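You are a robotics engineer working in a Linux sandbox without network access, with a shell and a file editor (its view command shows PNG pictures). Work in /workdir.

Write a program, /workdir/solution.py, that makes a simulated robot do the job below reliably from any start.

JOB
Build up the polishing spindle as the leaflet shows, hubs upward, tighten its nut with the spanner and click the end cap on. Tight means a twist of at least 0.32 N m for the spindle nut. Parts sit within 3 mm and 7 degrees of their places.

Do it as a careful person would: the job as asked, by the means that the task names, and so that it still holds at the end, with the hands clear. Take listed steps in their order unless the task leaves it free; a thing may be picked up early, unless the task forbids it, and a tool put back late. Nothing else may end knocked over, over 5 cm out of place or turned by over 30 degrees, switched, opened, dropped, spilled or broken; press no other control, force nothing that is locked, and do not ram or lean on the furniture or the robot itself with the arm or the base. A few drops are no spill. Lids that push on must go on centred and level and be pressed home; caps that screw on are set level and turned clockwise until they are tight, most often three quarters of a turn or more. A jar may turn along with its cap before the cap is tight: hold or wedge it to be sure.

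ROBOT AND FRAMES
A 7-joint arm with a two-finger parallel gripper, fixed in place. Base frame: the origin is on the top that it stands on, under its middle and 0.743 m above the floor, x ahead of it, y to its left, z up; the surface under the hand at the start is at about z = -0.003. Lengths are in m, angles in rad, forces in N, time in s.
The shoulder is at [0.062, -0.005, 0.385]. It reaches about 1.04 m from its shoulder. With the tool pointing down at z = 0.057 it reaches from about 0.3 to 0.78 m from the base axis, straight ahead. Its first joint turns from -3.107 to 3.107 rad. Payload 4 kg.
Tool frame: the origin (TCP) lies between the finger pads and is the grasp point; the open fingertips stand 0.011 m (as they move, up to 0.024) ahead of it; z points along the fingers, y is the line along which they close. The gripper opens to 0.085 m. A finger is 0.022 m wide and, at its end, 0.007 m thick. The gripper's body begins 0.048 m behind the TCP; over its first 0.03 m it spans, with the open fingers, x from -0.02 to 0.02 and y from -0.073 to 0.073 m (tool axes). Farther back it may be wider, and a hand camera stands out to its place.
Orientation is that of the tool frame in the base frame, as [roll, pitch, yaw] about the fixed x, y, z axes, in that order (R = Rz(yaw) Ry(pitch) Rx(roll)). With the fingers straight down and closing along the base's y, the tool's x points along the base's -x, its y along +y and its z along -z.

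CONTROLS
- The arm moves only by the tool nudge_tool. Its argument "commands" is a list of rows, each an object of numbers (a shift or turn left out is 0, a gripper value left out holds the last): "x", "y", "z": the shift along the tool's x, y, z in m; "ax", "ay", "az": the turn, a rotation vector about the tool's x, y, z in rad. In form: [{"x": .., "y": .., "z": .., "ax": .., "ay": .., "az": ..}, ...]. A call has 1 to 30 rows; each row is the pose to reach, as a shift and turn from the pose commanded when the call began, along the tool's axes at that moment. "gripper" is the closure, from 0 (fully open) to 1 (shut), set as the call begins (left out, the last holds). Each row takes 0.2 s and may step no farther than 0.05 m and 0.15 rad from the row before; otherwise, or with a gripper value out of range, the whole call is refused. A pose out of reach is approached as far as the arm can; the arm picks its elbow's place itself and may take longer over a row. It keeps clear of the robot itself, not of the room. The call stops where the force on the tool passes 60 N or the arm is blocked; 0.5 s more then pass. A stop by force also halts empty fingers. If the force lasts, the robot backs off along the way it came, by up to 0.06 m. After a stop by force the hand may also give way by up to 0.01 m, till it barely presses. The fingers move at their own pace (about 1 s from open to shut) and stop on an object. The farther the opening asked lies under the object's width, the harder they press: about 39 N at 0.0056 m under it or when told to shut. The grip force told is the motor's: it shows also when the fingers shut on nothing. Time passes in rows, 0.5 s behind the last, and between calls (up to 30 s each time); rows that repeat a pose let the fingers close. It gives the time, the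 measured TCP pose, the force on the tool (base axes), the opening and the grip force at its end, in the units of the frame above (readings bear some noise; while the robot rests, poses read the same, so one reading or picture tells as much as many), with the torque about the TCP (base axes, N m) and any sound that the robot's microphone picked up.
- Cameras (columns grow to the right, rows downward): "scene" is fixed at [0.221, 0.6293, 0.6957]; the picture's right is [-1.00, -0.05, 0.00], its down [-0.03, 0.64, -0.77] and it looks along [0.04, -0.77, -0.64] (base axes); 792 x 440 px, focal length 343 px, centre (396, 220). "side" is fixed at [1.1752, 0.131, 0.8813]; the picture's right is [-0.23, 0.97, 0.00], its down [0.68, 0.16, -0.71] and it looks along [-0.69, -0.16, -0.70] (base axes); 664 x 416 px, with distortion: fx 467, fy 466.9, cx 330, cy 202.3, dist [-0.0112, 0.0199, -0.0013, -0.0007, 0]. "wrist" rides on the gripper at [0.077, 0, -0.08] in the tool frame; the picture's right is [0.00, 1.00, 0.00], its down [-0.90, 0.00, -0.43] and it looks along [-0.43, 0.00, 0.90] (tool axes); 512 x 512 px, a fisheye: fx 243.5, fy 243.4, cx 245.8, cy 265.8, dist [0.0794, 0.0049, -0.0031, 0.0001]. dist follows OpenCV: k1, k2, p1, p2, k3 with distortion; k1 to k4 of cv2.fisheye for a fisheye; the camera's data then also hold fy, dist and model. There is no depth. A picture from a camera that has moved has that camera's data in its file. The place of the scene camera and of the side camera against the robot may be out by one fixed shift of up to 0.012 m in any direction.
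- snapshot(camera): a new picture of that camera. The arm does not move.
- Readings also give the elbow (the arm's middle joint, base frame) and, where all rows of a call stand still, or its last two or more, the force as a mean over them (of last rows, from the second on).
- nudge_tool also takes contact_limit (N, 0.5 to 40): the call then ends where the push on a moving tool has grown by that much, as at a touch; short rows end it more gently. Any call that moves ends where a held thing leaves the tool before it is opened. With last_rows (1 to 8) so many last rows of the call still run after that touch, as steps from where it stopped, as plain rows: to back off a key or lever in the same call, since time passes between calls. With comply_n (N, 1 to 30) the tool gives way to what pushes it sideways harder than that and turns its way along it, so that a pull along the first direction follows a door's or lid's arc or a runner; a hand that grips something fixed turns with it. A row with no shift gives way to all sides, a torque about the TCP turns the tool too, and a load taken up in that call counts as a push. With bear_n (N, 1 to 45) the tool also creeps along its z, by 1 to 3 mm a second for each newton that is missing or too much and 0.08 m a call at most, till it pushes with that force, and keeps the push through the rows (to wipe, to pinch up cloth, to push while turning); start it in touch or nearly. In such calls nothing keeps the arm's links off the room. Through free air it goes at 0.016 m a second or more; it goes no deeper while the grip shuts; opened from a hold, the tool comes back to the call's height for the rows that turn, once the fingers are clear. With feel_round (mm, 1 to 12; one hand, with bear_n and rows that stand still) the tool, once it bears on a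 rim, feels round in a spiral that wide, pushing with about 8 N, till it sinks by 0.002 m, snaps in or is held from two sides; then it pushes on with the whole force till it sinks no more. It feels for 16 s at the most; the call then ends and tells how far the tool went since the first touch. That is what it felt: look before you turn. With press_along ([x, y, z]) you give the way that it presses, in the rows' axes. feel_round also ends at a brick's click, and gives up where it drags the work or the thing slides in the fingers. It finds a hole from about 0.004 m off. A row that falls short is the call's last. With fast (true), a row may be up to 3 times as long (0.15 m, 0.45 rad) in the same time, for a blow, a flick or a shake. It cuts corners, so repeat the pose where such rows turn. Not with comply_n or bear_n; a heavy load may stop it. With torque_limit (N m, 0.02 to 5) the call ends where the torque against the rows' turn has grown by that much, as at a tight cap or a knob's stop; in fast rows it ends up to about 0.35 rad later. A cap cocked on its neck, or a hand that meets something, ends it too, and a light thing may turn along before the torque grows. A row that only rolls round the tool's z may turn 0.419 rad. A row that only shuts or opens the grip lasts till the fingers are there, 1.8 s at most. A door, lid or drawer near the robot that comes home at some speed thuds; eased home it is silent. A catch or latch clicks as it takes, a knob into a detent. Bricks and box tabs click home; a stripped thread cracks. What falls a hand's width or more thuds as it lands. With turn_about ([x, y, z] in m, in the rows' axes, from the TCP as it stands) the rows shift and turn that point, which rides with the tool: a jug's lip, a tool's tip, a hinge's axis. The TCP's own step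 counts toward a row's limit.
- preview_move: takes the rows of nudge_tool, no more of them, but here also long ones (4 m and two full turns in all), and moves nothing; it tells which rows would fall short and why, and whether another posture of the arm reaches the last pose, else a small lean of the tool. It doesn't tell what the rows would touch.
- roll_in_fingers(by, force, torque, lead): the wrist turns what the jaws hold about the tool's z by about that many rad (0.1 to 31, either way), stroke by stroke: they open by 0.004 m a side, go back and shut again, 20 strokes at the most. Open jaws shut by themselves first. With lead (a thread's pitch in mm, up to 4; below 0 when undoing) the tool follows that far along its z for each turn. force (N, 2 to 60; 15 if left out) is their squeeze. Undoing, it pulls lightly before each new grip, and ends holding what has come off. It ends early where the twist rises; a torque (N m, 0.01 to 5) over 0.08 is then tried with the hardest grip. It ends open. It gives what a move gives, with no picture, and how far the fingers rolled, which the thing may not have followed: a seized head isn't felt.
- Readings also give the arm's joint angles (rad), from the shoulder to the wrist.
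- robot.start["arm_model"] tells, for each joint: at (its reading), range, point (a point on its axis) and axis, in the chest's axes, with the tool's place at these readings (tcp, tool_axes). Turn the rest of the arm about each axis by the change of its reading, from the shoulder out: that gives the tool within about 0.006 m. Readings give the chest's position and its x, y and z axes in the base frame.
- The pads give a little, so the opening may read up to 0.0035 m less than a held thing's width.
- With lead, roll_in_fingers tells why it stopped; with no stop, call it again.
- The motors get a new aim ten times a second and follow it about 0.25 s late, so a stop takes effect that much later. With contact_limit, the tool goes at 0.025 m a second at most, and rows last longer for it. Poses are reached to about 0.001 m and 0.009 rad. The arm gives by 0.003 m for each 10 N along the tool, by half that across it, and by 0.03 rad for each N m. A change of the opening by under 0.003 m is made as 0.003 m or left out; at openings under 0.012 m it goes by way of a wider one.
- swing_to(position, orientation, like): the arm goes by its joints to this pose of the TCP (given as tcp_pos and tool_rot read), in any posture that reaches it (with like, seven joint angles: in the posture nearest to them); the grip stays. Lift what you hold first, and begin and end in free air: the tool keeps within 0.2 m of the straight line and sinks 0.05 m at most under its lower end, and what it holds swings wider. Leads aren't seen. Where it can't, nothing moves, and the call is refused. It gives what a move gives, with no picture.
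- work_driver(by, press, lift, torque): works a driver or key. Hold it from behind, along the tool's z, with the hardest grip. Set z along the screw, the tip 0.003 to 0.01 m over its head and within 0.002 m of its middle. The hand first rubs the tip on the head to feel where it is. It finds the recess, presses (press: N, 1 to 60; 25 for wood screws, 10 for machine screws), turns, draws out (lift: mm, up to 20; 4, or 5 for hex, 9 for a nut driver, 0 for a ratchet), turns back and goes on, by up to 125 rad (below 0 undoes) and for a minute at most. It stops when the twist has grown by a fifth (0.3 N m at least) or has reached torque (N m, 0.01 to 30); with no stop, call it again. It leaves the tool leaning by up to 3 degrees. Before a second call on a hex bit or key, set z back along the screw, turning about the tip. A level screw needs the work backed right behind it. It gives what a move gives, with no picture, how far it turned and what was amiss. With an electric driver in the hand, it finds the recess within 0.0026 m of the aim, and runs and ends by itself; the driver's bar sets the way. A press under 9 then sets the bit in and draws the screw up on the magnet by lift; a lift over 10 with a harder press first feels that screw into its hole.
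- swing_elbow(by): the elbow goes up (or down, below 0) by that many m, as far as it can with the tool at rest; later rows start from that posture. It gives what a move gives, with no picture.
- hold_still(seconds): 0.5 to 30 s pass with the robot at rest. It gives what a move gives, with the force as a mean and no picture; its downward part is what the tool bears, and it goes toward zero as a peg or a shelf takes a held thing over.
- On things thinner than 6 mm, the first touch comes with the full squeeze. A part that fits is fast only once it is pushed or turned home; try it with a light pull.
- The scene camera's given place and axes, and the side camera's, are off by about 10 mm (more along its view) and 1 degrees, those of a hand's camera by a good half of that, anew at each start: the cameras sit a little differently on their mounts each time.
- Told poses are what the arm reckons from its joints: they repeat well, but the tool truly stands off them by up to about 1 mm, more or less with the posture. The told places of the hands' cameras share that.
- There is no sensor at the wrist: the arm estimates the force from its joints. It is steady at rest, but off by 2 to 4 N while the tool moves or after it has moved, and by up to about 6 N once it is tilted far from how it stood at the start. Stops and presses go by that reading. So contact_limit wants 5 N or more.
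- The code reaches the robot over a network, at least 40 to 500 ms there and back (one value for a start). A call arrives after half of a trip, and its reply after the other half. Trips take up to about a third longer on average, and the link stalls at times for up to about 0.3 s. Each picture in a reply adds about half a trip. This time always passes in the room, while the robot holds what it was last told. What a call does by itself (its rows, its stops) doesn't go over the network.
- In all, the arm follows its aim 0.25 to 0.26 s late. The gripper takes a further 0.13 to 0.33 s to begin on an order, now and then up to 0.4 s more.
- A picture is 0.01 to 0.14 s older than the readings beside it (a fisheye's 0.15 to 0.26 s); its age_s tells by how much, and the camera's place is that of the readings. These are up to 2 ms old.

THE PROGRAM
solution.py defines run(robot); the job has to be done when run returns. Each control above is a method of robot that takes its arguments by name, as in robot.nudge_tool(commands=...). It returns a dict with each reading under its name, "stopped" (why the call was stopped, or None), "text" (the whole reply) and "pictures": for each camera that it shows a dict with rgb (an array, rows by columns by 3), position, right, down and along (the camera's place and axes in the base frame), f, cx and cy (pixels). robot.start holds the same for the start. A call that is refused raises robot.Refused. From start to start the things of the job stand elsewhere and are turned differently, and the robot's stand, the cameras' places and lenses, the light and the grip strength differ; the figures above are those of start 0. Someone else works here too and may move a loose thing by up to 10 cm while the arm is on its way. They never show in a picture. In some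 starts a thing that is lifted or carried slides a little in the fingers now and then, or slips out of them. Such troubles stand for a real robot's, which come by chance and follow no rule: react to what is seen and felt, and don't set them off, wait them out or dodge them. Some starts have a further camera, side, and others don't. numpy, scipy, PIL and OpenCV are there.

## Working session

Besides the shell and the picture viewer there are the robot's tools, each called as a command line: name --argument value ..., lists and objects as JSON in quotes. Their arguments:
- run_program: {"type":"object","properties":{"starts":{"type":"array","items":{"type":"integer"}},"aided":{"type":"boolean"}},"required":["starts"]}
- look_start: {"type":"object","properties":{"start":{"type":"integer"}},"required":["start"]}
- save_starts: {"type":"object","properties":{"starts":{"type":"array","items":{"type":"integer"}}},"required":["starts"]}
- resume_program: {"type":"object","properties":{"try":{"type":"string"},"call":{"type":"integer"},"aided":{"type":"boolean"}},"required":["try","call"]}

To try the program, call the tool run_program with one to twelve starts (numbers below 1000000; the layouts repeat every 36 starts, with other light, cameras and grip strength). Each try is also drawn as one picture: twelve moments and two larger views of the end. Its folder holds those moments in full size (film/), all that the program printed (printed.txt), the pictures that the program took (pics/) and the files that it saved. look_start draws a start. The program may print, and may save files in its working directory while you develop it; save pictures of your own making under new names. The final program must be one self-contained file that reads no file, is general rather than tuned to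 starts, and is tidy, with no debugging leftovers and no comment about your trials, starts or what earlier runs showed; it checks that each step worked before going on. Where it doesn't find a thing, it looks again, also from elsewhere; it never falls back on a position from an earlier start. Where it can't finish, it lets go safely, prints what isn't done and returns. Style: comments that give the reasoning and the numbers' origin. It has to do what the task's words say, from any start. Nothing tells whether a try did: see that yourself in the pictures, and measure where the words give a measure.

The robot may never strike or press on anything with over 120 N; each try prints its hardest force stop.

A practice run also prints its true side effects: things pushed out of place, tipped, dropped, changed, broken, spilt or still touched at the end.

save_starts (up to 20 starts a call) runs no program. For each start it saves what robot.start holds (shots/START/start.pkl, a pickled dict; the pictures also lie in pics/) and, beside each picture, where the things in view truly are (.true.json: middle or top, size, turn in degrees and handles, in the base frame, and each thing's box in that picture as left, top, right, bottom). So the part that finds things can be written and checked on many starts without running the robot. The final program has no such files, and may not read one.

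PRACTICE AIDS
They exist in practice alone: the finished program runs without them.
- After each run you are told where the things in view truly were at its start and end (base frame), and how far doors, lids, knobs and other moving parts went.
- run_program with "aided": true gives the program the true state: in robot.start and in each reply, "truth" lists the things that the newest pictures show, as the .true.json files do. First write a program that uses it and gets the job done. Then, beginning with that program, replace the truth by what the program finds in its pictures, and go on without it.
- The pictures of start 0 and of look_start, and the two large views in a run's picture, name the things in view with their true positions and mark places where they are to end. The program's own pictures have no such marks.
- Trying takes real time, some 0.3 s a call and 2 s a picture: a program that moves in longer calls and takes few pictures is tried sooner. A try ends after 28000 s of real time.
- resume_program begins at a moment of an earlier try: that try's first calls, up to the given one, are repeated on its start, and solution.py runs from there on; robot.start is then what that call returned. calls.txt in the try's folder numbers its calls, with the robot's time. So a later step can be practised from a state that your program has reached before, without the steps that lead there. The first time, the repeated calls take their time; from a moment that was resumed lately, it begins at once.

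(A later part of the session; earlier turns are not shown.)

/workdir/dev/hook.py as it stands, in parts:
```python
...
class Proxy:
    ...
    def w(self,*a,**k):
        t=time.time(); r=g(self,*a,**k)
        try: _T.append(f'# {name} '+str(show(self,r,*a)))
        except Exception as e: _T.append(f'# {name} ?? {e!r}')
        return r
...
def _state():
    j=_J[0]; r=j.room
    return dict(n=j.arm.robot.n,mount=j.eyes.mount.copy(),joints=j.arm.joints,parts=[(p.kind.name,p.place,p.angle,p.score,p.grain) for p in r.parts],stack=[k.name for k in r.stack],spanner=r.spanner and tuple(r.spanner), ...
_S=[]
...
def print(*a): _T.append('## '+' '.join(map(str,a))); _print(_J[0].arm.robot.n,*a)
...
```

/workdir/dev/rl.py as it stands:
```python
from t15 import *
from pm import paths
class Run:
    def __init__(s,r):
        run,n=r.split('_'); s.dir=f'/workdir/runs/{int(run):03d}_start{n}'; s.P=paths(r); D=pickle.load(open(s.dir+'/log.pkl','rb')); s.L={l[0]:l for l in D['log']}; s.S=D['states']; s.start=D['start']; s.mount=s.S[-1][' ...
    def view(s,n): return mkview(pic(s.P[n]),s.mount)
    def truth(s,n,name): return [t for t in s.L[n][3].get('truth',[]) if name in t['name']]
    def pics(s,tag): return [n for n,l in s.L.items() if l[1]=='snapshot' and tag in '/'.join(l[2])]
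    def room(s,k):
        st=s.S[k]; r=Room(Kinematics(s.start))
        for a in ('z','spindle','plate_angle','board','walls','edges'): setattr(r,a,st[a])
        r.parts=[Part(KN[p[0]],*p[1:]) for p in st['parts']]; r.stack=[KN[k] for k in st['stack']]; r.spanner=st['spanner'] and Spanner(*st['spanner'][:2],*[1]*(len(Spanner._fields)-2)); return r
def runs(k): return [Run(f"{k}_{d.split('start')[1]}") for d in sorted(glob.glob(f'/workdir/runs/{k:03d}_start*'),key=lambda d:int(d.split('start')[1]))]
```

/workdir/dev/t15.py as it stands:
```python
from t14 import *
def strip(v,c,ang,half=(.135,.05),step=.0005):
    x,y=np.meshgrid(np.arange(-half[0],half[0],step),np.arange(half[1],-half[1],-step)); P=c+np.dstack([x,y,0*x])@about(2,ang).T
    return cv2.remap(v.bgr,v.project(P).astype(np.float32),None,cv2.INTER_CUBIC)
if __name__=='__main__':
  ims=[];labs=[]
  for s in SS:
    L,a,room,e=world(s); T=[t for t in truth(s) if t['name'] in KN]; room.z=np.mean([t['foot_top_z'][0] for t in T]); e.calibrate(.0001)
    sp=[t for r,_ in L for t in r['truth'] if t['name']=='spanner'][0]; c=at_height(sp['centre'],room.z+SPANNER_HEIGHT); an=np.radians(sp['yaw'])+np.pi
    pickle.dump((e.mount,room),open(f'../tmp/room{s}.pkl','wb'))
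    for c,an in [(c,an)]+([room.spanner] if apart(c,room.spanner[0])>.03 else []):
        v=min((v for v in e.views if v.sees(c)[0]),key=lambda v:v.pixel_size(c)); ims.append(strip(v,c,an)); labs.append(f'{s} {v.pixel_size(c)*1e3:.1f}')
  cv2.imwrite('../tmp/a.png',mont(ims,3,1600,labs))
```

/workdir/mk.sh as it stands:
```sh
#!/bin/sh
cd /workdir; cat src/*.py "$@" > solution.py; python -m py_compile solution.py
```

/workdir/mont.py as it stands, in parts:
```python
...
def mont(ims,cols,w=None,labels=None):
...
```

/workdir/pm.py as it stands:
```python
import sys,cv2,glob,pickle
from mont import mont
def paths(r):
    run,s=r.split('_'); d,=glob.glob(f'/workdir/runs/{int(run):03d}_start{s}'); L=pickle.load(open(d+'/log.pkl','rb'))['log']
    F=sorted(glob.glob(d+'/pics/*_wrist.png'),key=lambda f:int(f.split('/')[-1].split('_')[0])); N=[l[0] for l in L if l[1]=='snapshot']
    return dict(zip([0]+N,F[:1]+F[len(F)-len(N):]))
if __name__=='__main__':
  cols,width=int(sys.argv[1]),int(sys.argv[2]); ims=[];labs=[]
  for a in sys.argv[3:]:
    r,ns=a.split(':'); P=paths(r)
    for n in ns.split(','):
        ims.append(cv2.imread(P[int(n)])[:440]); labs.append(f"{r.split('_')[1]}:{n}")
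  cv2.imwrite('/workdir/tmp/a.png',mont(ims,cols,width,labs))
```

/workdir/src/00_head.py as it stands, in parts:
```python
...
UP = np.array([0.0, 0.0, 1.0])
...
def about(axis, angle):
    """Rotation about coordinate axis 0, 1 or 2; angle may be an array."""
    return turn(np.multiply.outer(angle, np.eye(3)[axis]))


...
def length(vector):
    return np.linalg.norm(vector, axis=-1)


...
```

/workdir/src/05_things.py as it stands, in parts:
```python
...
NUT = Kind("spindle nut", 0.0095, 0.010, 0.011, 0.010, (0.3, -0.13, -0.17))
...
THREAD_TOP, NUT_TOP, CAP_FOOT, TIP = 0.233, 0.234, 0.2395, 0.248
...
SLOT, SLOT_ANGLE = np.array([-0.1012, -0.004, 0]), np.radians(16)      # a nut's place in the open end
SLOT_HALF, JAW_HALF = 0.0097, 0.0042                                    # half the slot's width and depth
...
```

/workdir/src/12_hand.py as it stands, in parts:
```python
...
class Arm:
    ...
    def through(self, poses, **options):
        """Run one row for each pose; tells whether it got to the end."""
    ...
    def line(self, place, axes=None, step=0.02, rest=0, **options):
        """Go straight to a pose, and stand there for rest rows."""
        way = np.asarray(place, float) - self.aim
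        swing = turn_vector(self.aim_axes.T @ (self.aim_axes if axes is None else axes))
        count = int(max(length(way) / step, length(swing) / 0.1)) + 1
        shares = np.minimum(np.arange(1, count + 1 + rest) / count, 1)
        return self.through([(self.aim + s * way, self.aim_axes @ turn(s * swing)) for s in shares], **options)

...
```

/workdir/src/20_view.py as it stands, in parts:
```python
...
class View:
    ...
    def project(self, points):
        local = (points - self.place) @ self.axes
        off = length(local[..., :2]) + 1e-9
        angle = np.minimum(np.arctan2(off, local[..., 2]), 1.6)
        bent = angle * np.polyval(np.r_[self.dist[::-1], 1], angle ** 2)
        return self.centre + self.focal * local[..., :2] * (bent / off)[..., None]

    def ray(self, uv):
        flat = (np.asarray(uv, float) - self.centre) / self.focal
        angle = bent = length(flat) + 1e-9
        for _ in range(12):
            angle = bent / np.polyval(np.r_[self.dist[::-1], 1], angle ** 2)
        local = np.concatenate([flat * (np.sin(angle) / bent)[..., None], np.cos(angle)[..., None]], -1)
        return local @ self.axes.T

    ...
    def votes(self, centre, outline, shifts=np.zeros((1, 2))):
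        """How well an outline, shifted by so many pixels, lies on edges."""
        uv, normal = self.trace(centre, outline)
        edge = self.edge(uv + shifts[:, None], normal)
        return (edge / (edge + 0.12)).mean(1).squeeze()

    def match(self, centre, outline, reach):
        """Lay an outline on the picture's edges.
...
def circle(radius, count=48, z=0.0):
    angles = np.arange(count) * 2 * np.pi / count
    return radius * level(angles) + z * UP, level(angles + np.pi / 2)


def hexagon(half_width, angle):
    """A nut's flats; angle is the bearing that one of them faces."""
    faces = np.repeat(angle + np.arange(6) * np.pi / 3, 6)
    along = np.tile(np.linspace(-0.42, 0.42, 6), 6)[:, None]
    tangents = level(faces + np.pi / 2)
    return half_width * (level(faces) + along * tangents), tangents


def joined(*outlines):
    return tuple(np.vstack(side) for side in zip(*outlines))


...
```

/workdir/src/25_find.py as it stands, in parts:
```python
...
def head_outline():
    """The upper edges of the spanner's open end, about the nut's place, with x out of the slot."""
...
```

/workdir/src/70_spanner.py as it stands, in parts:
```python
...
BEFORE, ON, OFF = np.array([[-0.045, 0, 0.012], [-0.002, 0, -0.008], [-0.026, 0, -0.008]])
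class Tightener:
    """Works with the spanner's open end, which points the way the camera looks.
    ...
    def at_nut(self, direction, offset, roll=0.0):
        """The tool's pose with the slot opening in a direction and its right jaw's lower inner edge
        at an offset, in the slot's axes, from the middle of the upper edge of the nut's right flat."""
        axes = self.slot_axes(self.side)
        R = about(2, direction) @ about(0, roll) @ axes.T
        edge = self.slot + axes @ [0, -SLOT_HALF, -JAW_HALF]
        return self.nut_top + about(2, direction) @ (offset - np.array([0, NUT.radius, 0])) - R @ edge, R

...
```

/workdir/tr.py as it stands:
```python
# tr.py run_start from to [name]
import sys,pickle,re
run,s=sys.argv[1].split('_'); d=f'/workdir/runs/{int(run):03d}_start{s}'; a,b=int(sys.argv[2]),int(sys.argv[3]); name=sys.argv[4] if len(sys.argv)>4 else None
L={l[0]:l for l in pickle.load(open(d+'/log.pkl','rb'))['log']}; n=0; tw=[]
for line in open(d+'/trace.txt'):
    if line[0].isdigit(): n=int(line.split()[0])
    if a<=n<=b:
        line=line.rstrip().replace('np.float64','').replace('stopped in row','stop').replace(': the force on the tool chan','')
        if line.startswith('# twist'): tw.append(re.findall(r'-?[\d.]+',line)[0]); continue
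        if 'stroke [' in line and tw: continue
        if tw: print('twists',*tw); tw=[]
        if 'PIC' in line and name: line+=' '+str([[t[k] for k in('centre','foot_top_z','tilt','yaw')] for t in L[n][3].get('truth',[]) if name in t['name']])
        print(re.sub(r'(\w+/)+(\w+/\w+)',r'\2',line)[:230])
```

resume_program --try "030_start11" --call 397 --aided true

```text
start 11: the program ran to its end; ended at 1432 s after 331 calls; force stops 0; side effects: none; picture: runs/032_start11/film.png
truly, at the start (base frame, m): shaft collar middle [0.618, 0.48, 0.002], turned 44.0 degrees; flange middle [0.605, 0.344, 0.001], turned 18.0 degrees; felt wheel middle [0.785, 0.386, 0.01], turned 73.0 degrees; flange middle [0.337, 0.368, 0.001], turned -132.0 degrees; spacer middle [0.528, 0.434, 0.005], turned 111.0 degrees; flange middle [0.417, 0.406, 0.001], turned 113.0 degrees; brush wheel middle [0.653, 0.203, 0.01], turned 86.0 degrees; flange middle [0.385, 0.156, 0.001], turned -4.0 degrees; spacer middle [0.141, 0.188, 0.005], turned -97.0 degrees; flange middle [0.824, 0.239, 0.001], turned -115.0 degrees; mop wheel middle [0.265, 0.207, 0.01], turned -172.0 degrees; flange middle [0.431, 0.494, 0.001], turned -164.0 degrees; thrust washer middle [0.472, 0.173, 0.0], turned 153.0 degrees; spindle nut middle [0.226, 0.367, 0.001], turned 170.0 degrees; end cap middle [0.359, 0.466, 0.006], turned -28.0 degrees
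truly, at the end (base frame, m): flange middle [0.473, 0.323, 0.08], turned 24.0 degrees; felt wheel middle [0.473, 0.323, 0.061], turned 43.0 degrees; flange middle [0.473, 0.323, 0.143], turned 120.0 degrees; brush wheel middle [0.473, 0.323, 0.125], turned 108.0 degrees; flange middle [0.474, 0.323, 0.207], turned -14.0 degrees; mop wheel middle [0.474, 0.323, 0.189], turned 130.0 degrees; thrust washer middle [0.474, 0.323, 0.216], turned 171.0 degrees; spindle nut middle [0.473, 0.323, 0.225], turned -180.0 degrees; end cap middle [0.359, 0.466, 0.006], turned -28.0 degrees; leaflet middle [0.729, -0.003, 0.129], turned 180.0 degrees
99 Trying to tighten the nut and put the spanner back: the spanner has shifted in the fingers.
303 Trying to tighten the nut and put the spanner back: there is no clear way for the arm.
303 Trying to tighten the nut and put the spanner back: there is no clear way for the arm.
303 Trying to tighten the nut and put the spanner back: there is no clear way for the arm.
303 Trying to tighten the nut and put the spanner back: there is no clear way for the arm.
303 Trying to tighten the nut and put the spanner back: there is no clear way for the arm.
303 Trying to tighten the nut and put the spanner back: there is no clear way for the arm.
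307 left 1
```

```bash
cd /workdir; python tr.py 32_11 0 140 spanner
```

```text
2 PIC _job []
# __init__ None
3 947 look/jaws [474.2 321.4 306.6] F[1 0 -1] o84.9
4 952 swing/swing_toward [551.0 565.4 346.8] F[1 1 1] o84.9
5 956 swing/swing_toward [191.0 508.0 181.4] F[0 0 0] o84.9
6 958 swing/swing_toward [130.5 323.7 179.7] F[-0 -0 -2] o84.9
8 PIC look/picture [[[0.073, 0.234, 0.011], [0.005, 0.017], 2, -81.0], [[0.073, 0.234, 0.002], [-0.004, 0.008], 0, -81.0]]
# find_spanner Spanner(middle=array([0.0712, 0.2346, 0.0106]), way=(1.6973326975644856), score=(0.3167104245197679))
9 962 take/jaws [130.7 323.5 179.7] F[-0 -0 -2] o36.3
10 963 swing/swing_toward [77.9 282.0 101.3] F[-1 1 -0] o36.3
11 964 swing/swing_toward [73.2 273.7 91.5] F[-1 -1 -2] o36.3
12 965 swing/swing_toward [70.8 270.5 88.0] F[-1 0 -2] o36.3
13 969 swing/swing_toward [68.5 258.4 75.6] F[-1 1 -1] o36.3
15 PIC take/picture [[[0.073, 0.234, 0.011], [0.005, 0.017], 2, -81.0], [[0.073, 0.234, 0.002], [-0.004, 0.008], 0, -81.0]]
16 971 tighten/take [70.0 242.5 46.8] F[-0 0 -2] o36.3
17 973 tighten/take [70.3 242.4 29.1] F[-1 -0 -2] o36.3
18 974 take/jaws [69.9 242.7 29.1] F[-2 0 -2] o18.0
19 976 tighten/take [69.8 243.0 49.1] F[-0 -0 -4] o18.0
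20 979 tighten/take [69.5 403.1 48.4] F[-1 -0 -3] o18.0
21 982 tighten/take [68.6 403.8 188.3] F[-0 1 -3] o18.0
22 987 swing/swing_toward [392.3 305.7 380.2] F[0 0 -2] o18.0
23 989 swing/swing_toward [500.1 171.0 305.2] F[0 1 -1] o18.0
25 PIC follow_slot/picture [[[0.498, 0.18, 0.286], [0.279, 0.294], 2, 95.0]]
# follow_slot slot[-104.9 -4.0 0.0] side 1 pitch 0.6 yaw 93.8 true yaw 95.0 tilt 2 dc[-0.1 -1.4 -0.3] ft[-7.3 7.7]
26 992 stroke/face_nut [499.8 170.1 264.9] F[1 1 -0] o18.0
28 PIC follow_slot/picture [[[0.498, 0.179, 0.247], [0.24, 0.253], 2, 95.0]]
# follow_slot slot[-105.6 -4.0 0.0] side 1 pitch 1.2 yaw 93.8 true yaw 95.0 tilt 2 dc[0.8 -1.1 0.2] ft[-6.8 6.2]
# face_nut 15.4 22.0 [-0.4 -1.5 234.0]
29 994 stroke/engage [496.4 189.2 267.3] F[-1 -1 -2] o18.0
30 996 stroke/engage [490.6 213.2 266.3] F[0 0 -2] o18.0
31 1003 stroke/engage [478.7 210.2 247.6] F[1 1 1] o18.0
32 1007 stroke/engage [478.8 209.6 244.1] F[1 1 0] o18.0
twists 0.5 0.21 0.36 0.15 0.18 0.39 0.28 0.36 0.24 0.33 0.32 0.46 0.33 0.23 0.35 0.43 0.16 0.37 0.15 0.18 0.15 0.28 0.45 0.31
59 1041 swing/swing_toward [396.3 188.5 303.8] F[1 1 -1] o18.0
61 PIC follow_slot/picture [[[0.4, 0.197, 0.286], [0.269, 0.302], 6, 55.0], [[0.072, 0.234, 0.002], [-0.004, 0.008], 0, -81.0]]
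# follow_slot slot[-106.4 -4.0 -0.0] side 1 pitch -3.9 yaw 53.7 true yaw 55.0 tilt 6 dc[1.6 -1.6 0.2] ft[-16.9 16.1]
62 1044 stroke/face_nut [396.2 188.1 264.9] F[1 0 -1] o18.0
64 PIC follow_slot/picture [[[0.4, 0.195, 0.246], [0.238, 0.255], 2, 56.0], [[0.072, 0.234, 0.002], [-0.004, 0.008], 0, -81.0]]
# follow_slot slot[-105.8 -4.0 -0.0] side 1 pitch -0.5 yaw 54.4 true yaw 56.0 tilt 2 dc[1.1 -1.2 -0.5] ft[-8.5 8.5]
# face_nut 18.1 22.0 [0.8 -1.7 234.0]
65 1047 stroke/engage [375.0 233.4 268.8] F[1 0 -1] o18.0
66 1049 stroke/engage [391.3 251.7 267.3] F[2 0 -1] o18.0
67 1056 stroke/engage [382.1 259.4 248.8] F[1 2 -1] o18.0
68 1059 stroke/engage [382.1 259.4 246.2] F[1 1 0] o18.0
twists 0.08 0.18 0.32 0.31 0.18 0.16 0.18 0.29 0.28 0.15 0.21 0.14 0.24 0.13 0.12 0.01 0.06 0.07 0.08 0.09 0.08 0.08 0.06 0.07
# OTHER POSTURE [1.55 0.66 0.71 2.04 1.70 -0.01 -2.71] [1.45, 0.623, 0.555, 2.03, 1.576, 0.091, -2.55]
95 1087 swing/swing_toward [432.4 421.8 230.4] F[2 3 1] o18.0
96 1090 swing/swing_toward [391.1 388.1 273.3] F[2 0 -2] o18.0
97 1092 swing/swing_toward [322.2 349.3 305.1] F[1 0 -3] o18.0
99 PIC follow_slot/picture [[[0.325, 0.351, 0.283], [0.211, 0.356], 36, -14.0], [[0.072, 0.234, 0.002], [-0.004, 0.008], 0, -81.0]]
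## Trying to tighten the nut and put the spanner back: the spanner has shifted in the fingers.
100 1098 swing/swing_toward [150.7 382.1 189.1] F[-1 -0 -3] o18.0
101 1102 recover/put_back [148.6 382.0 49.7] F[0 -1 -3] o18.0
102 1108 recover/put_back [73.7 253.4 49.7] F[-0 -0 -3] o18.0
103 1109 recover/put_back [68.5 244.4 50.2] F[-1 0 -4] o18.0
104 1111 recover/put_back [68.9 244.1 30.1] F[0 -1 -2] o18.0
105 1112 put_back/jaws [68.9 244.2 30.1] F[0 -0 -0] o35.7
106 1114 put_back/shift [68.7 244.0 49.9] F[-1 0 -2] o35.7
107 1115 put_back/shift [66.7 260.5 84.8] F[-0 0 -1] o35.7
108 1117 look/jaws [66.6 260.7 85.1] F[-0 -0 -2] o85.3
109 1122 swing/swing_toward [18.0 557.9 127.3] F[1 -0 1] o85.3
110 1124 swing/swing_toward [52.4 506.0 160.3] F[1 1 0] o85.3
111 1126 swing/swing_toward [7.4 321.8 179.8] F[0 0 -2] o85.3
113 PIC look/picture [[[0.071, 0.243, 0.011], [0.005, 0.017], 2, -82.0], [[0.073, 0.234, 0.002], [-0.004, 0.008], 0, -81.0]]
# find_spanner Spanner(middle=array([0.0702, 0.2429, 0.0106]), way=(1.7016960206944713), score=(0.3027033641554962))
114 1130 take/jaws [7.4 322.5 179.6] F[0 0 -2] o36.3
115 1132 swing/swing_toward [68.6 254.3 75.2] F[-1 -0 -1] o36.3
117 PIC take/picture [[[0.071, 0.243, 0.011], [0.005, 0.017], 2, -82.0], [[0.073, 0.234, 0.002], [-0.004, 0.008], 0, -81.0]]
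118 1134 tighten/take [70.6 239.3 47.3] F[-0 -0 -1] o36.3
119 1136 tighten/take [70.6 240.1 28.8] F[-1 0 -1] o36.3
120 1138 take/jaws [70.5 240.1 28.8] F[-1 1 -1] o18.3
121 1139 tighten/take [70.3 239.3 49.0] F[-0 -0 -3] o18.3
122 1142 tighten/take [174.1 299.6 48.8] F[-1 0 -4] o18.3
123 1144 tighten/take [174.6 300.1 189.1] F[-0 0 -3] o18.3
124 1147 swing/swing_toward [174.9 299.4 380.4] F[-1 1 -4] o18.3
125 1153 swing/swing_toward [644.0 473.0 445.7] F[2 2 -1] o18.3
126 1155 swing/swing_toward [662.7 464.7 449.4] F[2 2 1] o18.3
127 1157 swing/swing_toward [648.3 414.8 407.2] F[1 1 -0] o18.3
128 1160 swing/swing_toward [523.2 188.8 304.8] F[2 0 -1] o18.3
130 PIC follow_slot/picture [[[0.524, 0.186, 0.286], [0.28, 0.293], 2, 104.0]]
# follow_slot slot[-94.2 -4.0 0.0] side 1 pitch 0.5 yaw 103.0 true yaw 104.0 tilt 2 dc[1.3 -0.1 -0.2] ft[-6.2 6.8]
131 1163 stroke/face_nut [523.9 188.1 264.4] F[0 1 -1] o18.3
133 PIC follow_slot/picture [[[0.524, 0.185, 0.246], [0.239, 0.254], 2, 105.0]]
# follow_slot slot[-94.6 -4.1 0.0] side 1 pitch 0.5 yaw 104.3 true yaw 105.0 tilt 2 dc[2.1 -0.5 -0.3] ft[-7.2 7.8]
# face_nut 17.3 22.0 [0.9 -0.2 234.0]
134 1166 stroke/engage [499.1 202.2 267.2] F[1 -0 -2] o18.3
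135 1168 stroke/engage [491.2 225.0 265.5] F[0 0 -2] o18.3
136 1175 stroke/engage [480.2 221.8 247.8] F[2 1 0] o18.3
137 1178 stroke/engage [480.1 221.0 245.0] F[2 1 -1] o18.3
```

```bash
cd /workdir; python tr.py 32_11 137 310 spanner | grep -v "swing_toward\|engage\|PIC"; cd dev; cat > t42.py <<'E'
from rl import *
import sys
r=Run(sys.argv[1]); ims=[];labs=[]
sp=r.S[-1]['spindle']
for n in map(int,sys.argv[2].split(',')):
    v=r.view(n); top=sp+NUT_TOP*UP; c=v.project(top); k=5
    x0,y0=int(c[0]-70),int(c[1]-40)
    im=cv2.resize(v.bgr[max(y0,0):y0+150,x0:x0+140],None,fx=k,fy=k,interpolation=cv2.INTER_CUBIC); y0=max(y0,0)
    t=r.truth(n,'nut')[0]
    def dr(P,col):
        for u in v.project(P): cv2.circle(im,tuple(((u-[x0,y0]+.5)*k).astype(int)),1,col,-1)
    dr(top+hexagon(.0095,np.radians(t['yaw']))[0],(0,0,255))
    ims.append(im); labs.append(str(n))
cv2.imwrite('../tmp/a.png',mont(ims,3,1800,labs))
E
python t42.py 32_11 28,64,133
```

```text
twists 0.45 0.35 0.44 0.42 0.3 0.31 0.39 0.3 0.19 0.39 0.21 0.43 0.45 0.52 0.63 0.64 0.47 0.38 0.52 0.32 0.42 0.49 0.48 0.31
# follow_slot slot[-93.7 -4.0 -0.0] side 1 pitch -5.1 yaw 84.4 true yaw 86.0 tilt 6 dc[0.5 -0.6 -0.3] ft[-18.4 16.6]
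168 1218 stroke/face_nut [474.1 180.8 265.1] F[1 -1 0] o18.3
# follow_slot slot[-94.4 -4.1 -0.0] side 1 pitch 0.7 yaw 83.7 true yaw 85.0 tilt 2 dc[0.9 -0.7 -0.4] ft[-7.4 6.6]
# face_nut 46.5 22.0 [0.3 -0.4 234.0]
twists 0.27 0.33 0.09 0.23 0.28 0.2 0.09 0.29 0.32 0.45 0.31 0.33 0.28 0.32 0.27 0.1 0.16 0.27 0.26 0.22 0.17 0.19 0.27 0.13
# follow_slot slot[-94.3 -4.0 -0.1] side 1 pitch -4.7 yaw 104.1 true yaw 105.0 tilt 6 dc[0.8 -0.2 -1.7] ft[-19.7 17.3]
205 1280 stroke/face_nut [523.3 191.1 264.6] F[1 -0 -1] o18.3
# follow_slot slot[-94.3 -4.0 -0.1] side 1 pitch 0.2 yaw 104.2 true yaw 105.0 tilt 3 dc[1.5 -0.7 -1.0] ft[-11.0 8.0]
# face_nut 18.7 22.0 [0.5 0.0 234.0]
twists 0.42 0.23 0.23 0.24 0.27 0.35 0.34 0.4 0.34 0.43 0.37 0.4 0.45 0.39 0.36 0.28 0.41 0.33 0.24 0.15 0.12 0.26 0.32 0.16
# follow_slot slot[-94.8 -4.1 -0.1] side 1 pitch -4.3 yaw 93.5 true yaw 95.0 tilt 7 dc[1.6 -0.3 -2.5] ft[-21.6 17.4]
242 1335 stroke/face_nut [499.4 185.7 265.4] F[0 0 -2] o18.3
# follow_slot slot[-94.4 -4.0 -0.1] side 1 pitch 0.0 yaw 94.1 true yaw 96.0 tilt 3 dc[1.3 -0.1 -2.6] ft[-12.6 8.4]
# face_nut 19.1 22.0 [0.5 -0.1 234.0]
twists 0.33 0.36 0.46 0.45 0.38 0.26 0.35 0.3 0.27 0.19 0.17 0.32 0.27 0.21 0.16 0.19 0.18 0.22 0.3 0.37 0.19 0.07 0.0 0.1
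# follow_slot slot[-94.1 -4.0 -0.1] side 1 pitch -4.8 yaw 84.4 true yaw 86.0 tilt 7 dc[0.4 -0.6 -3.3] ft[-23.4 17.6]
278 1388 stroke/face_nut [474.9 184.7 265.2] F[1 0 -2] o18.3
# follow_slot slot[-94.2 -4.0 -0.1] side 1 pitch 0.3 yaw 83.9 true yaw 85.0 tilt 3 dc[0.2 -0.3 -3.4] ft[-13.4 7.6]
# face_nut 21.6 22.0 [0.4 0.1 234.0]
twists 0.19 0.1 0.42 0.66 0.51 0.57 0.62 0.77 0.79 0.64 0.71 0.92 0.94 1.35 2.0
# follow_slot slot[-96.5 -4.1 -0.1] side 1 pitch 0.7 yaw 70.7 true yaw 72.0 tilt 2 dc[-0.1 -0.4 -2.9] ft[-12.9 6.1]
## Trying to tighten the nut and put the spanner back: there is no clear way for the arm.
## Trying to tighten the nut and put the spanner back: there is no clear way for the arm.
## Trying to tighten the nut and put the spanner back: there is no clear way for the arm.
## Trying to tighten the nut and put the spanner back: there is no clear way for the arm.
## Trying to tighten the nut and put the spanner back: there is no clear way for the arm.
## Trying to tighten the nut and put the spanner back: there is no clear way for the arm.
# persist ('tighten the nut and put the spanner back', False, 303)
304 1429 look/jaws [442.9 187.9 304.9] F[1 0 -0] o85.3  heard: thud
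## left 1
```

View /workdir/tmp/a.png

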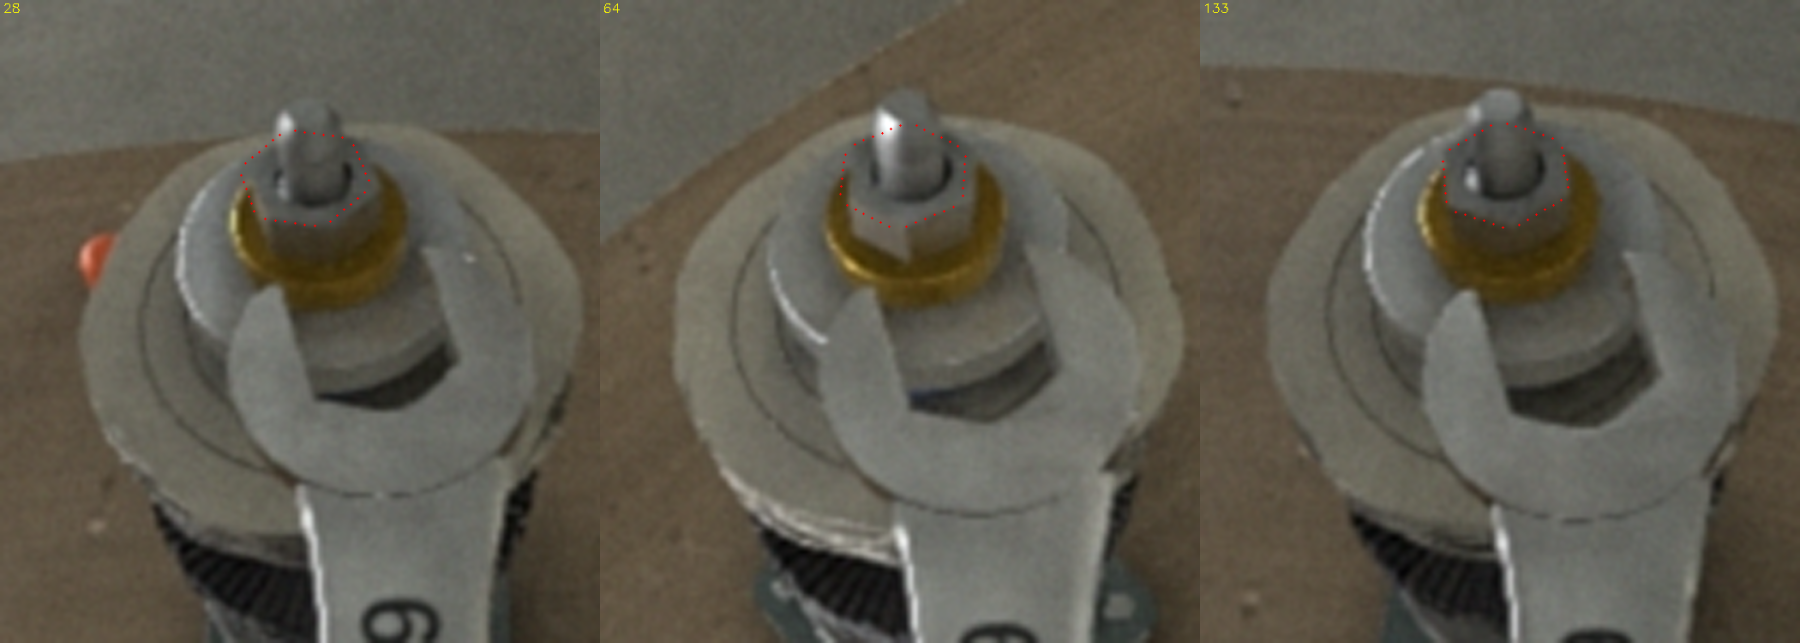

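```bash
cd /workdir; cat > dev/x1.py <<'E'
def _engage(self, direction):
    arm = self.arm; P=self.eyes.picture
    def go(way): arm.through([self.at_nut(direction, *step) for step in way]); P()
    arm.line(*self.at_nut(direction, [OFF[0], -0.002, 0.004], 0.35), step=0.008)
    arm.line(*self.at_nut(direction, [ON[0], -0.002, 0.003], 0.35), step=0.004, rest=1); P()
    go([([ON[0], -0.002, z], 0.35) for z in np.linspace(0.002, -0.0035, 4)])
    go([([ON[0], y, -0.0035], 0.35) for y in np.linspace(-0.001, 0.002, 5)])
    go([([ON[0], 0.002, -0.0035], roll) for roll in np.linspace(0.35, 0.17, 7)])
    go([([ON[0], 0.002, -0.0035], roll) for roll in np.linspace(0.17, 0, 7)])
    go([([ON[0], 0, -0.004], 0)] * 3)
    go([([ON[0] + 0.0015 * np.sin(n), 0.0005 * np.sin(1.7 * n), z], 0) for n, z in enumerate(np.linspace(-0.004, ON[2], 13))]+ [(ON, 0)] * 3)
    _S.append(_state()); raise SystemExit
Tightener.engage=_engage
_run0=_run
def _run(robot):
    try: _run0(robot)
    except SystemExit: pass
E
./mk.sh dev/hook.py dev/_res.py dev/x1.py
```

```text
(no output)
```

resume_program --try "030_start11" --call 397 --aided true

```text
start 11: the program ran to its end; ended at 1018 s after 63 calls; force stops 0; side effects: spindle spanner is still touched; picture: runs/033_start11/film.png
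truly, at the start (base frame, m): shaft collar middle [0.618, 0.48, 0.002], turned 44.0 degrees; flange middle [0.605, 0.344, 0.001], turned 18.0 degrees; felt wheel middle [0.785, 0.386, 0.01], turned 73.0 degrees; flange middle [0.337, 0.368, 0.001], turned -132.0 degrees; spacer middle [0.528, 0.434, 0.005], turned 111.0 degrees; flange middle [0.417, 0.406, 0.001], turned 113.0 degrees; brush wheel middle [0.653, 0.203, 0.01], turned 86.0 degrees; flange middle [0.385, 0.156, 0.001], turned -4.0 degrees; spacer middle [0.141, 0.188, 0.005], turned -97.0 degrees; flange middle [0.824, 0.239, 0.001], turned -115.0 degrees; mop wheel middle [0.265, 0.207, 0.01], turned -172.0 degrees; flange middle [0.431, 0.494, 0.001], turned -164.0 degrees; thrust washer middle [0.472, 0.173, 0.0], turned 153.0 degrees; spindle nut middle [0.226, 0.367, 0.001], turned 170.0 degrees; end cap middle [0.359, 0.466, 0.006], turned -28.0 degrees
truly, at the end (base frame, m): flange middle [0.473, 0.323, 0.08], turned 24.0 degrees; felt wheel middle [0.473, 0.323, 0.061], turned 43.0 degrees; flange middle [0.473, 0.323, 0.143], turned 118.0 degrees; brush wheel middle [0.473, 0.323, 0.125], turned 105.0 degrees; flange middle [0.474, 0.323, 0.207], turned -15.0 degrees; mop wheel middle [0.474, 0.323, 0.189], turned 129.0 degrees; thrust washer middle [0.474, 0.323, 0.216], turned 170.0 degrees; spindle nut middle [0.473, 0.323, 0.225], turned -158.0 degrees; end cap middle [0.359, 0.466, 0.006], turned -28.0 degrees; spanner middle [0.472, 0.219, 0.227], turned 89.0 degrees; leaflet middle [0.729, -0.003, 0.129], turned 180.0 degrees
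```

```bash
cd /workdir; python tr.py 33_11 22 140 spanner; cd dev; sed -i 's/mont(ims,3,1800/mont(ims,4,2000/; s/y0+150/y0+120/' t42.py; python t42.py 33_11 28,32,35,38,41,44,47,50
```

```text
22 987 swing/swing_toward [393.6 304.7 380.1] F[0 -0 -1] o18.0
23 990 swing/swing_toward [500.3 170.9 304.7] F[0 0 -1] o18.0
25 PIC follow_slot/picture [[[0.498, 0.18, 0.287], [0.28, 0.293], 1, 95.0]]
# follow_slot slot[-105.6 -4.0 0.0] side 1 pitch 0.2 yaw 93.6 true yaw 95.0 tilt 1 dc[0.4 -1.6 0.7] ft[-6.3 6.7]
26 993 stroke/face_nut [500.4 170.0 265.1] F[2 1 -1] o18.0
28 PIC follow_slot/picture [[[0.498, 0.179, 0.247], [0.241, 0.253], 1, 96.0]]
# follow_slot slot[-106.4 -4.0 0.0] side 1 pitch 0.7 yaw 94.1 true yaw 96.0 tilt 1 dc[1.1 -1.4 0.6] ft[-5.4 6.6]
# face_nut 13.3 22.0 [0.2 -1.3 234.0]
29 996 stroke/_engage [491.9 188.1 268.4] F[1 0 -2] o18.0
30 998 stroke/_engage [486.3 211.7 266.8] F[0 -0 -1] o18.0
32 PIC _engage/picture [[[0.479, 0.22, 0.25], [0.23, 0.27], 19, 90.0]]
33 1000 _engage/go [484.7 212.3 260.2] F[-0 1 -0] o18.0
35 PIC go/picture [[[0.477, 0.22, 0.243], [0.223, 0.263], 19, 90.0]]
36 1003 _engage/go [482.7 211.3 260.2] F[2 1 -2] o18.0
38 PIC go/picture [[[0.475, 0.219, 0.243], [0.224, 0.263], 18, 89.0]]
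39 1006 _engage/go [476.1 210.5 254.3] F[1 0 -2] o18.0
41 PIC go/picture [[[0.472, 0.219, 0.236], [0.226, 0.246], 8, 88.0]]
42 1009 _engage/go [472.0 209.0 249.2] F[1 1 -2] o18.0
44 PIC go/picture [[[0.47, 0.219, 0.231], [0.22, 0.242], 3, 89.0]]
45 1012 _engage/go [473.8 209.0 248.8] F[1 0 -1] o18.0
47 PIC go/picture [[[0.473, 0.219, 0.231], [0.22, 0.242], 3, 89.0]]
48 1017 _engage/go [473.4 209.2 245.0] F[1 -0 -0] o18.0
50 PIC go/picture [[[0.472, 0.219, 0.227], [0.213, 0.24], 4, 89.0]]
```

View /workdir/tmp/a.png

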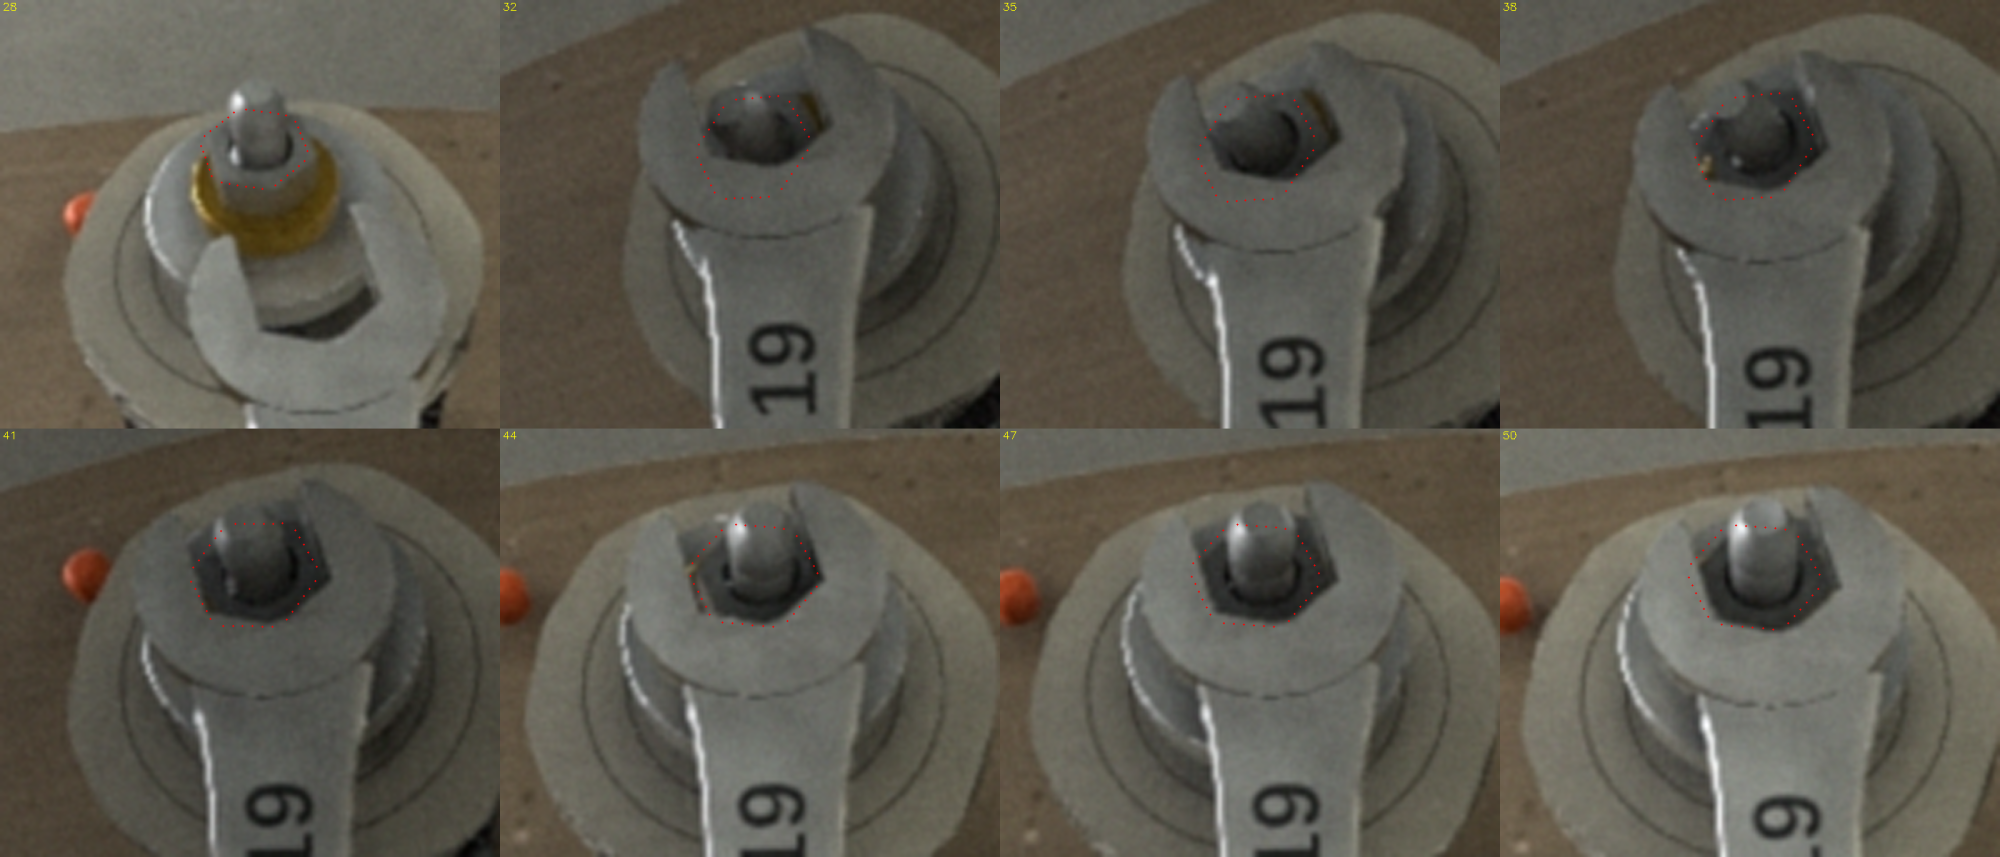

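```bash
cd /workdir/dev; cat > t43.py <<'E'
from rl import *
r=Run('32_11'); sp=r.S[-1]['spindle']; ims=[]
def nut_outline(angle,toward):
    P,T=hexagon(NUT.radius,angle); near=np.cross(T,UP)@toward>0.15*length(toward)
    far=P@toward<-0.8*NUT.radius*length(toward[:2])
    C,CT=circle(.006,18); cn=C@toward>0
    return joined((P[~far],T[~far]),(P[near]-NUT.height*UP,T[near]),(C[cn],CT[cn]))
for n in (28,64,133,170,207,244,280):
    v=r.view(n); top=sp+NUT_TOP*UP; t=r.truth(n,'nut')[0]
    A=np.radians(np.arange(0,60,2)); sh=np.mgrid[-5:5.1:.5,-5:5.1:.5].reshape(2,-1).T
    V=np.array([v.votes(top,nut_outline(a,v.place-top),sh) for a in A]); vv=V.max(1)
    M=[v.match(top,nut_outline(a,v.place-top),.002) for a in A]; q=np.array([m.share for m in M])
    f=lambda w,k:np.degrees(np.angle(np.sum((w-w.min())**k*np.exp(6j*A)))/6)%60
    print(n,t['yaw']%60,np.round([np.degrees(A[vv.argmax()]),f(vv,2),f(vv,4),f(q,2),f(q,4)],1),sh[V[vv.argmax()].argmax()],np.round(M[q.argmax()].pixel-v.project(top),1),round(M[q.argmax()].size,3),q.max().round(2))
    s=r.truth(n,'spanner')[0]; way=np.radians(s['yaw']-.7)+np.pi; slot=np.array(s['centre'])+about(2,way)@SLOT; ax=about(2,way+np.pi+SLOT_ANGLE)
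    o=tuple(p@ax.T for p in head_outline()); m=v.match(slot,o,.005); slot2=v.place+v.ray(m.pixel)*length(slot-v.place)/m.size; print('   ',m,np.round((slot2-slot)@ax*1e3,1))
    im=strip(v,slot2+JAW_HALF*UP,way+np.pi+SLOT_ANGLE,(.03,.025),.0001)
    for P in head_outline()[0]: cv2.circle(im,(int(300+P[0]*1e4),int(250-P[1]*1e4)),2,(0,0,255),-1)
    for x in range(0,600,50): cv2.line(im,(x,245),(x,255),(0,255,0),1)
    ims.append(im)
cv2.imwrite('../tmp/a.png',mont(ims[:6],3,1800))
E
python t43.py
```

```text
28 22.0 [20.  19.4 18.9 22.7 22.6] [2.  0.5] [ 2.1 -0.1] 1.035 0.51
    Match(pixel=array([240.1767, 144.1675]), size=np.float64(0.9823504707107774), share=np.float64(0.6079521506323675)) [ 0.4 -2.3 -2.5]
64 22.0 [16.  17.7 18.3 20.7 21.2] [ 2.5 -0.5] [ 2.5 -0.8] 1.009 0.57
    Match(pixel=array([240.9556, 137.6121]), size=np.float64(1.005719095340364), share=np.float64(0.5989893504674314)) [ 0.2 -3.   1.5]
133 22.0 [24.  22.1 22.8 20.4 20.3] [ 0. -1.] [ 0.3 -0.9] 1.004 0.58
    Match(pixel=array([241.5068, 160.5036]), size=np.float64(0.9890147987670049), share=np.float64(0.597003331390671)) [ 2.  -1.1 -0.6]
170 22.0 [18.  21.  21.7 23.3 22.4] [ 0.  -0.5] [ 0.  -0.6] 1.003 0.5
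    Match(pixel=array([240.7078, 155.2176]), size=np.float64(0.9915075398190089), share=np.float64(0.6704335897835582)) [ 0.4 -2.  -0.9]
207 22.0 [22.  20.6 20.4 21.6 21. ] [ 0. -1.] [-0.1 -0.7] 0.998 0.72
    Match(pixel=array([240.3572, 149.1105]), size=np.float64(1.0024206141930794), share=np.float64(0.5943879121818599)) [ 1.2 -1.3  0.9]
244 22.0 [22.  21.5 21.7 22.  21.9] [ 0.  -0.5] [-0.2 -0.7] 1.013 0.65
    Match(pixel=array([240.2389, 144.1418]), size=np.float64(1.0199219021629322), share=np.float64(0.6472737016002899)) [ 0.6 -2.5  3. ]
280 22.0 [22.  19.9 21.  20.8 22. ] [-0.5 -0.5] [-0.4 -0.6] 1.011 0.56
    Match(pixel=array([240.0226, 139.7915]), size=np.float64(1.025279274707289), share=np.float64(0.6892378055205519)) [-0.  -1.1  3.1]
```

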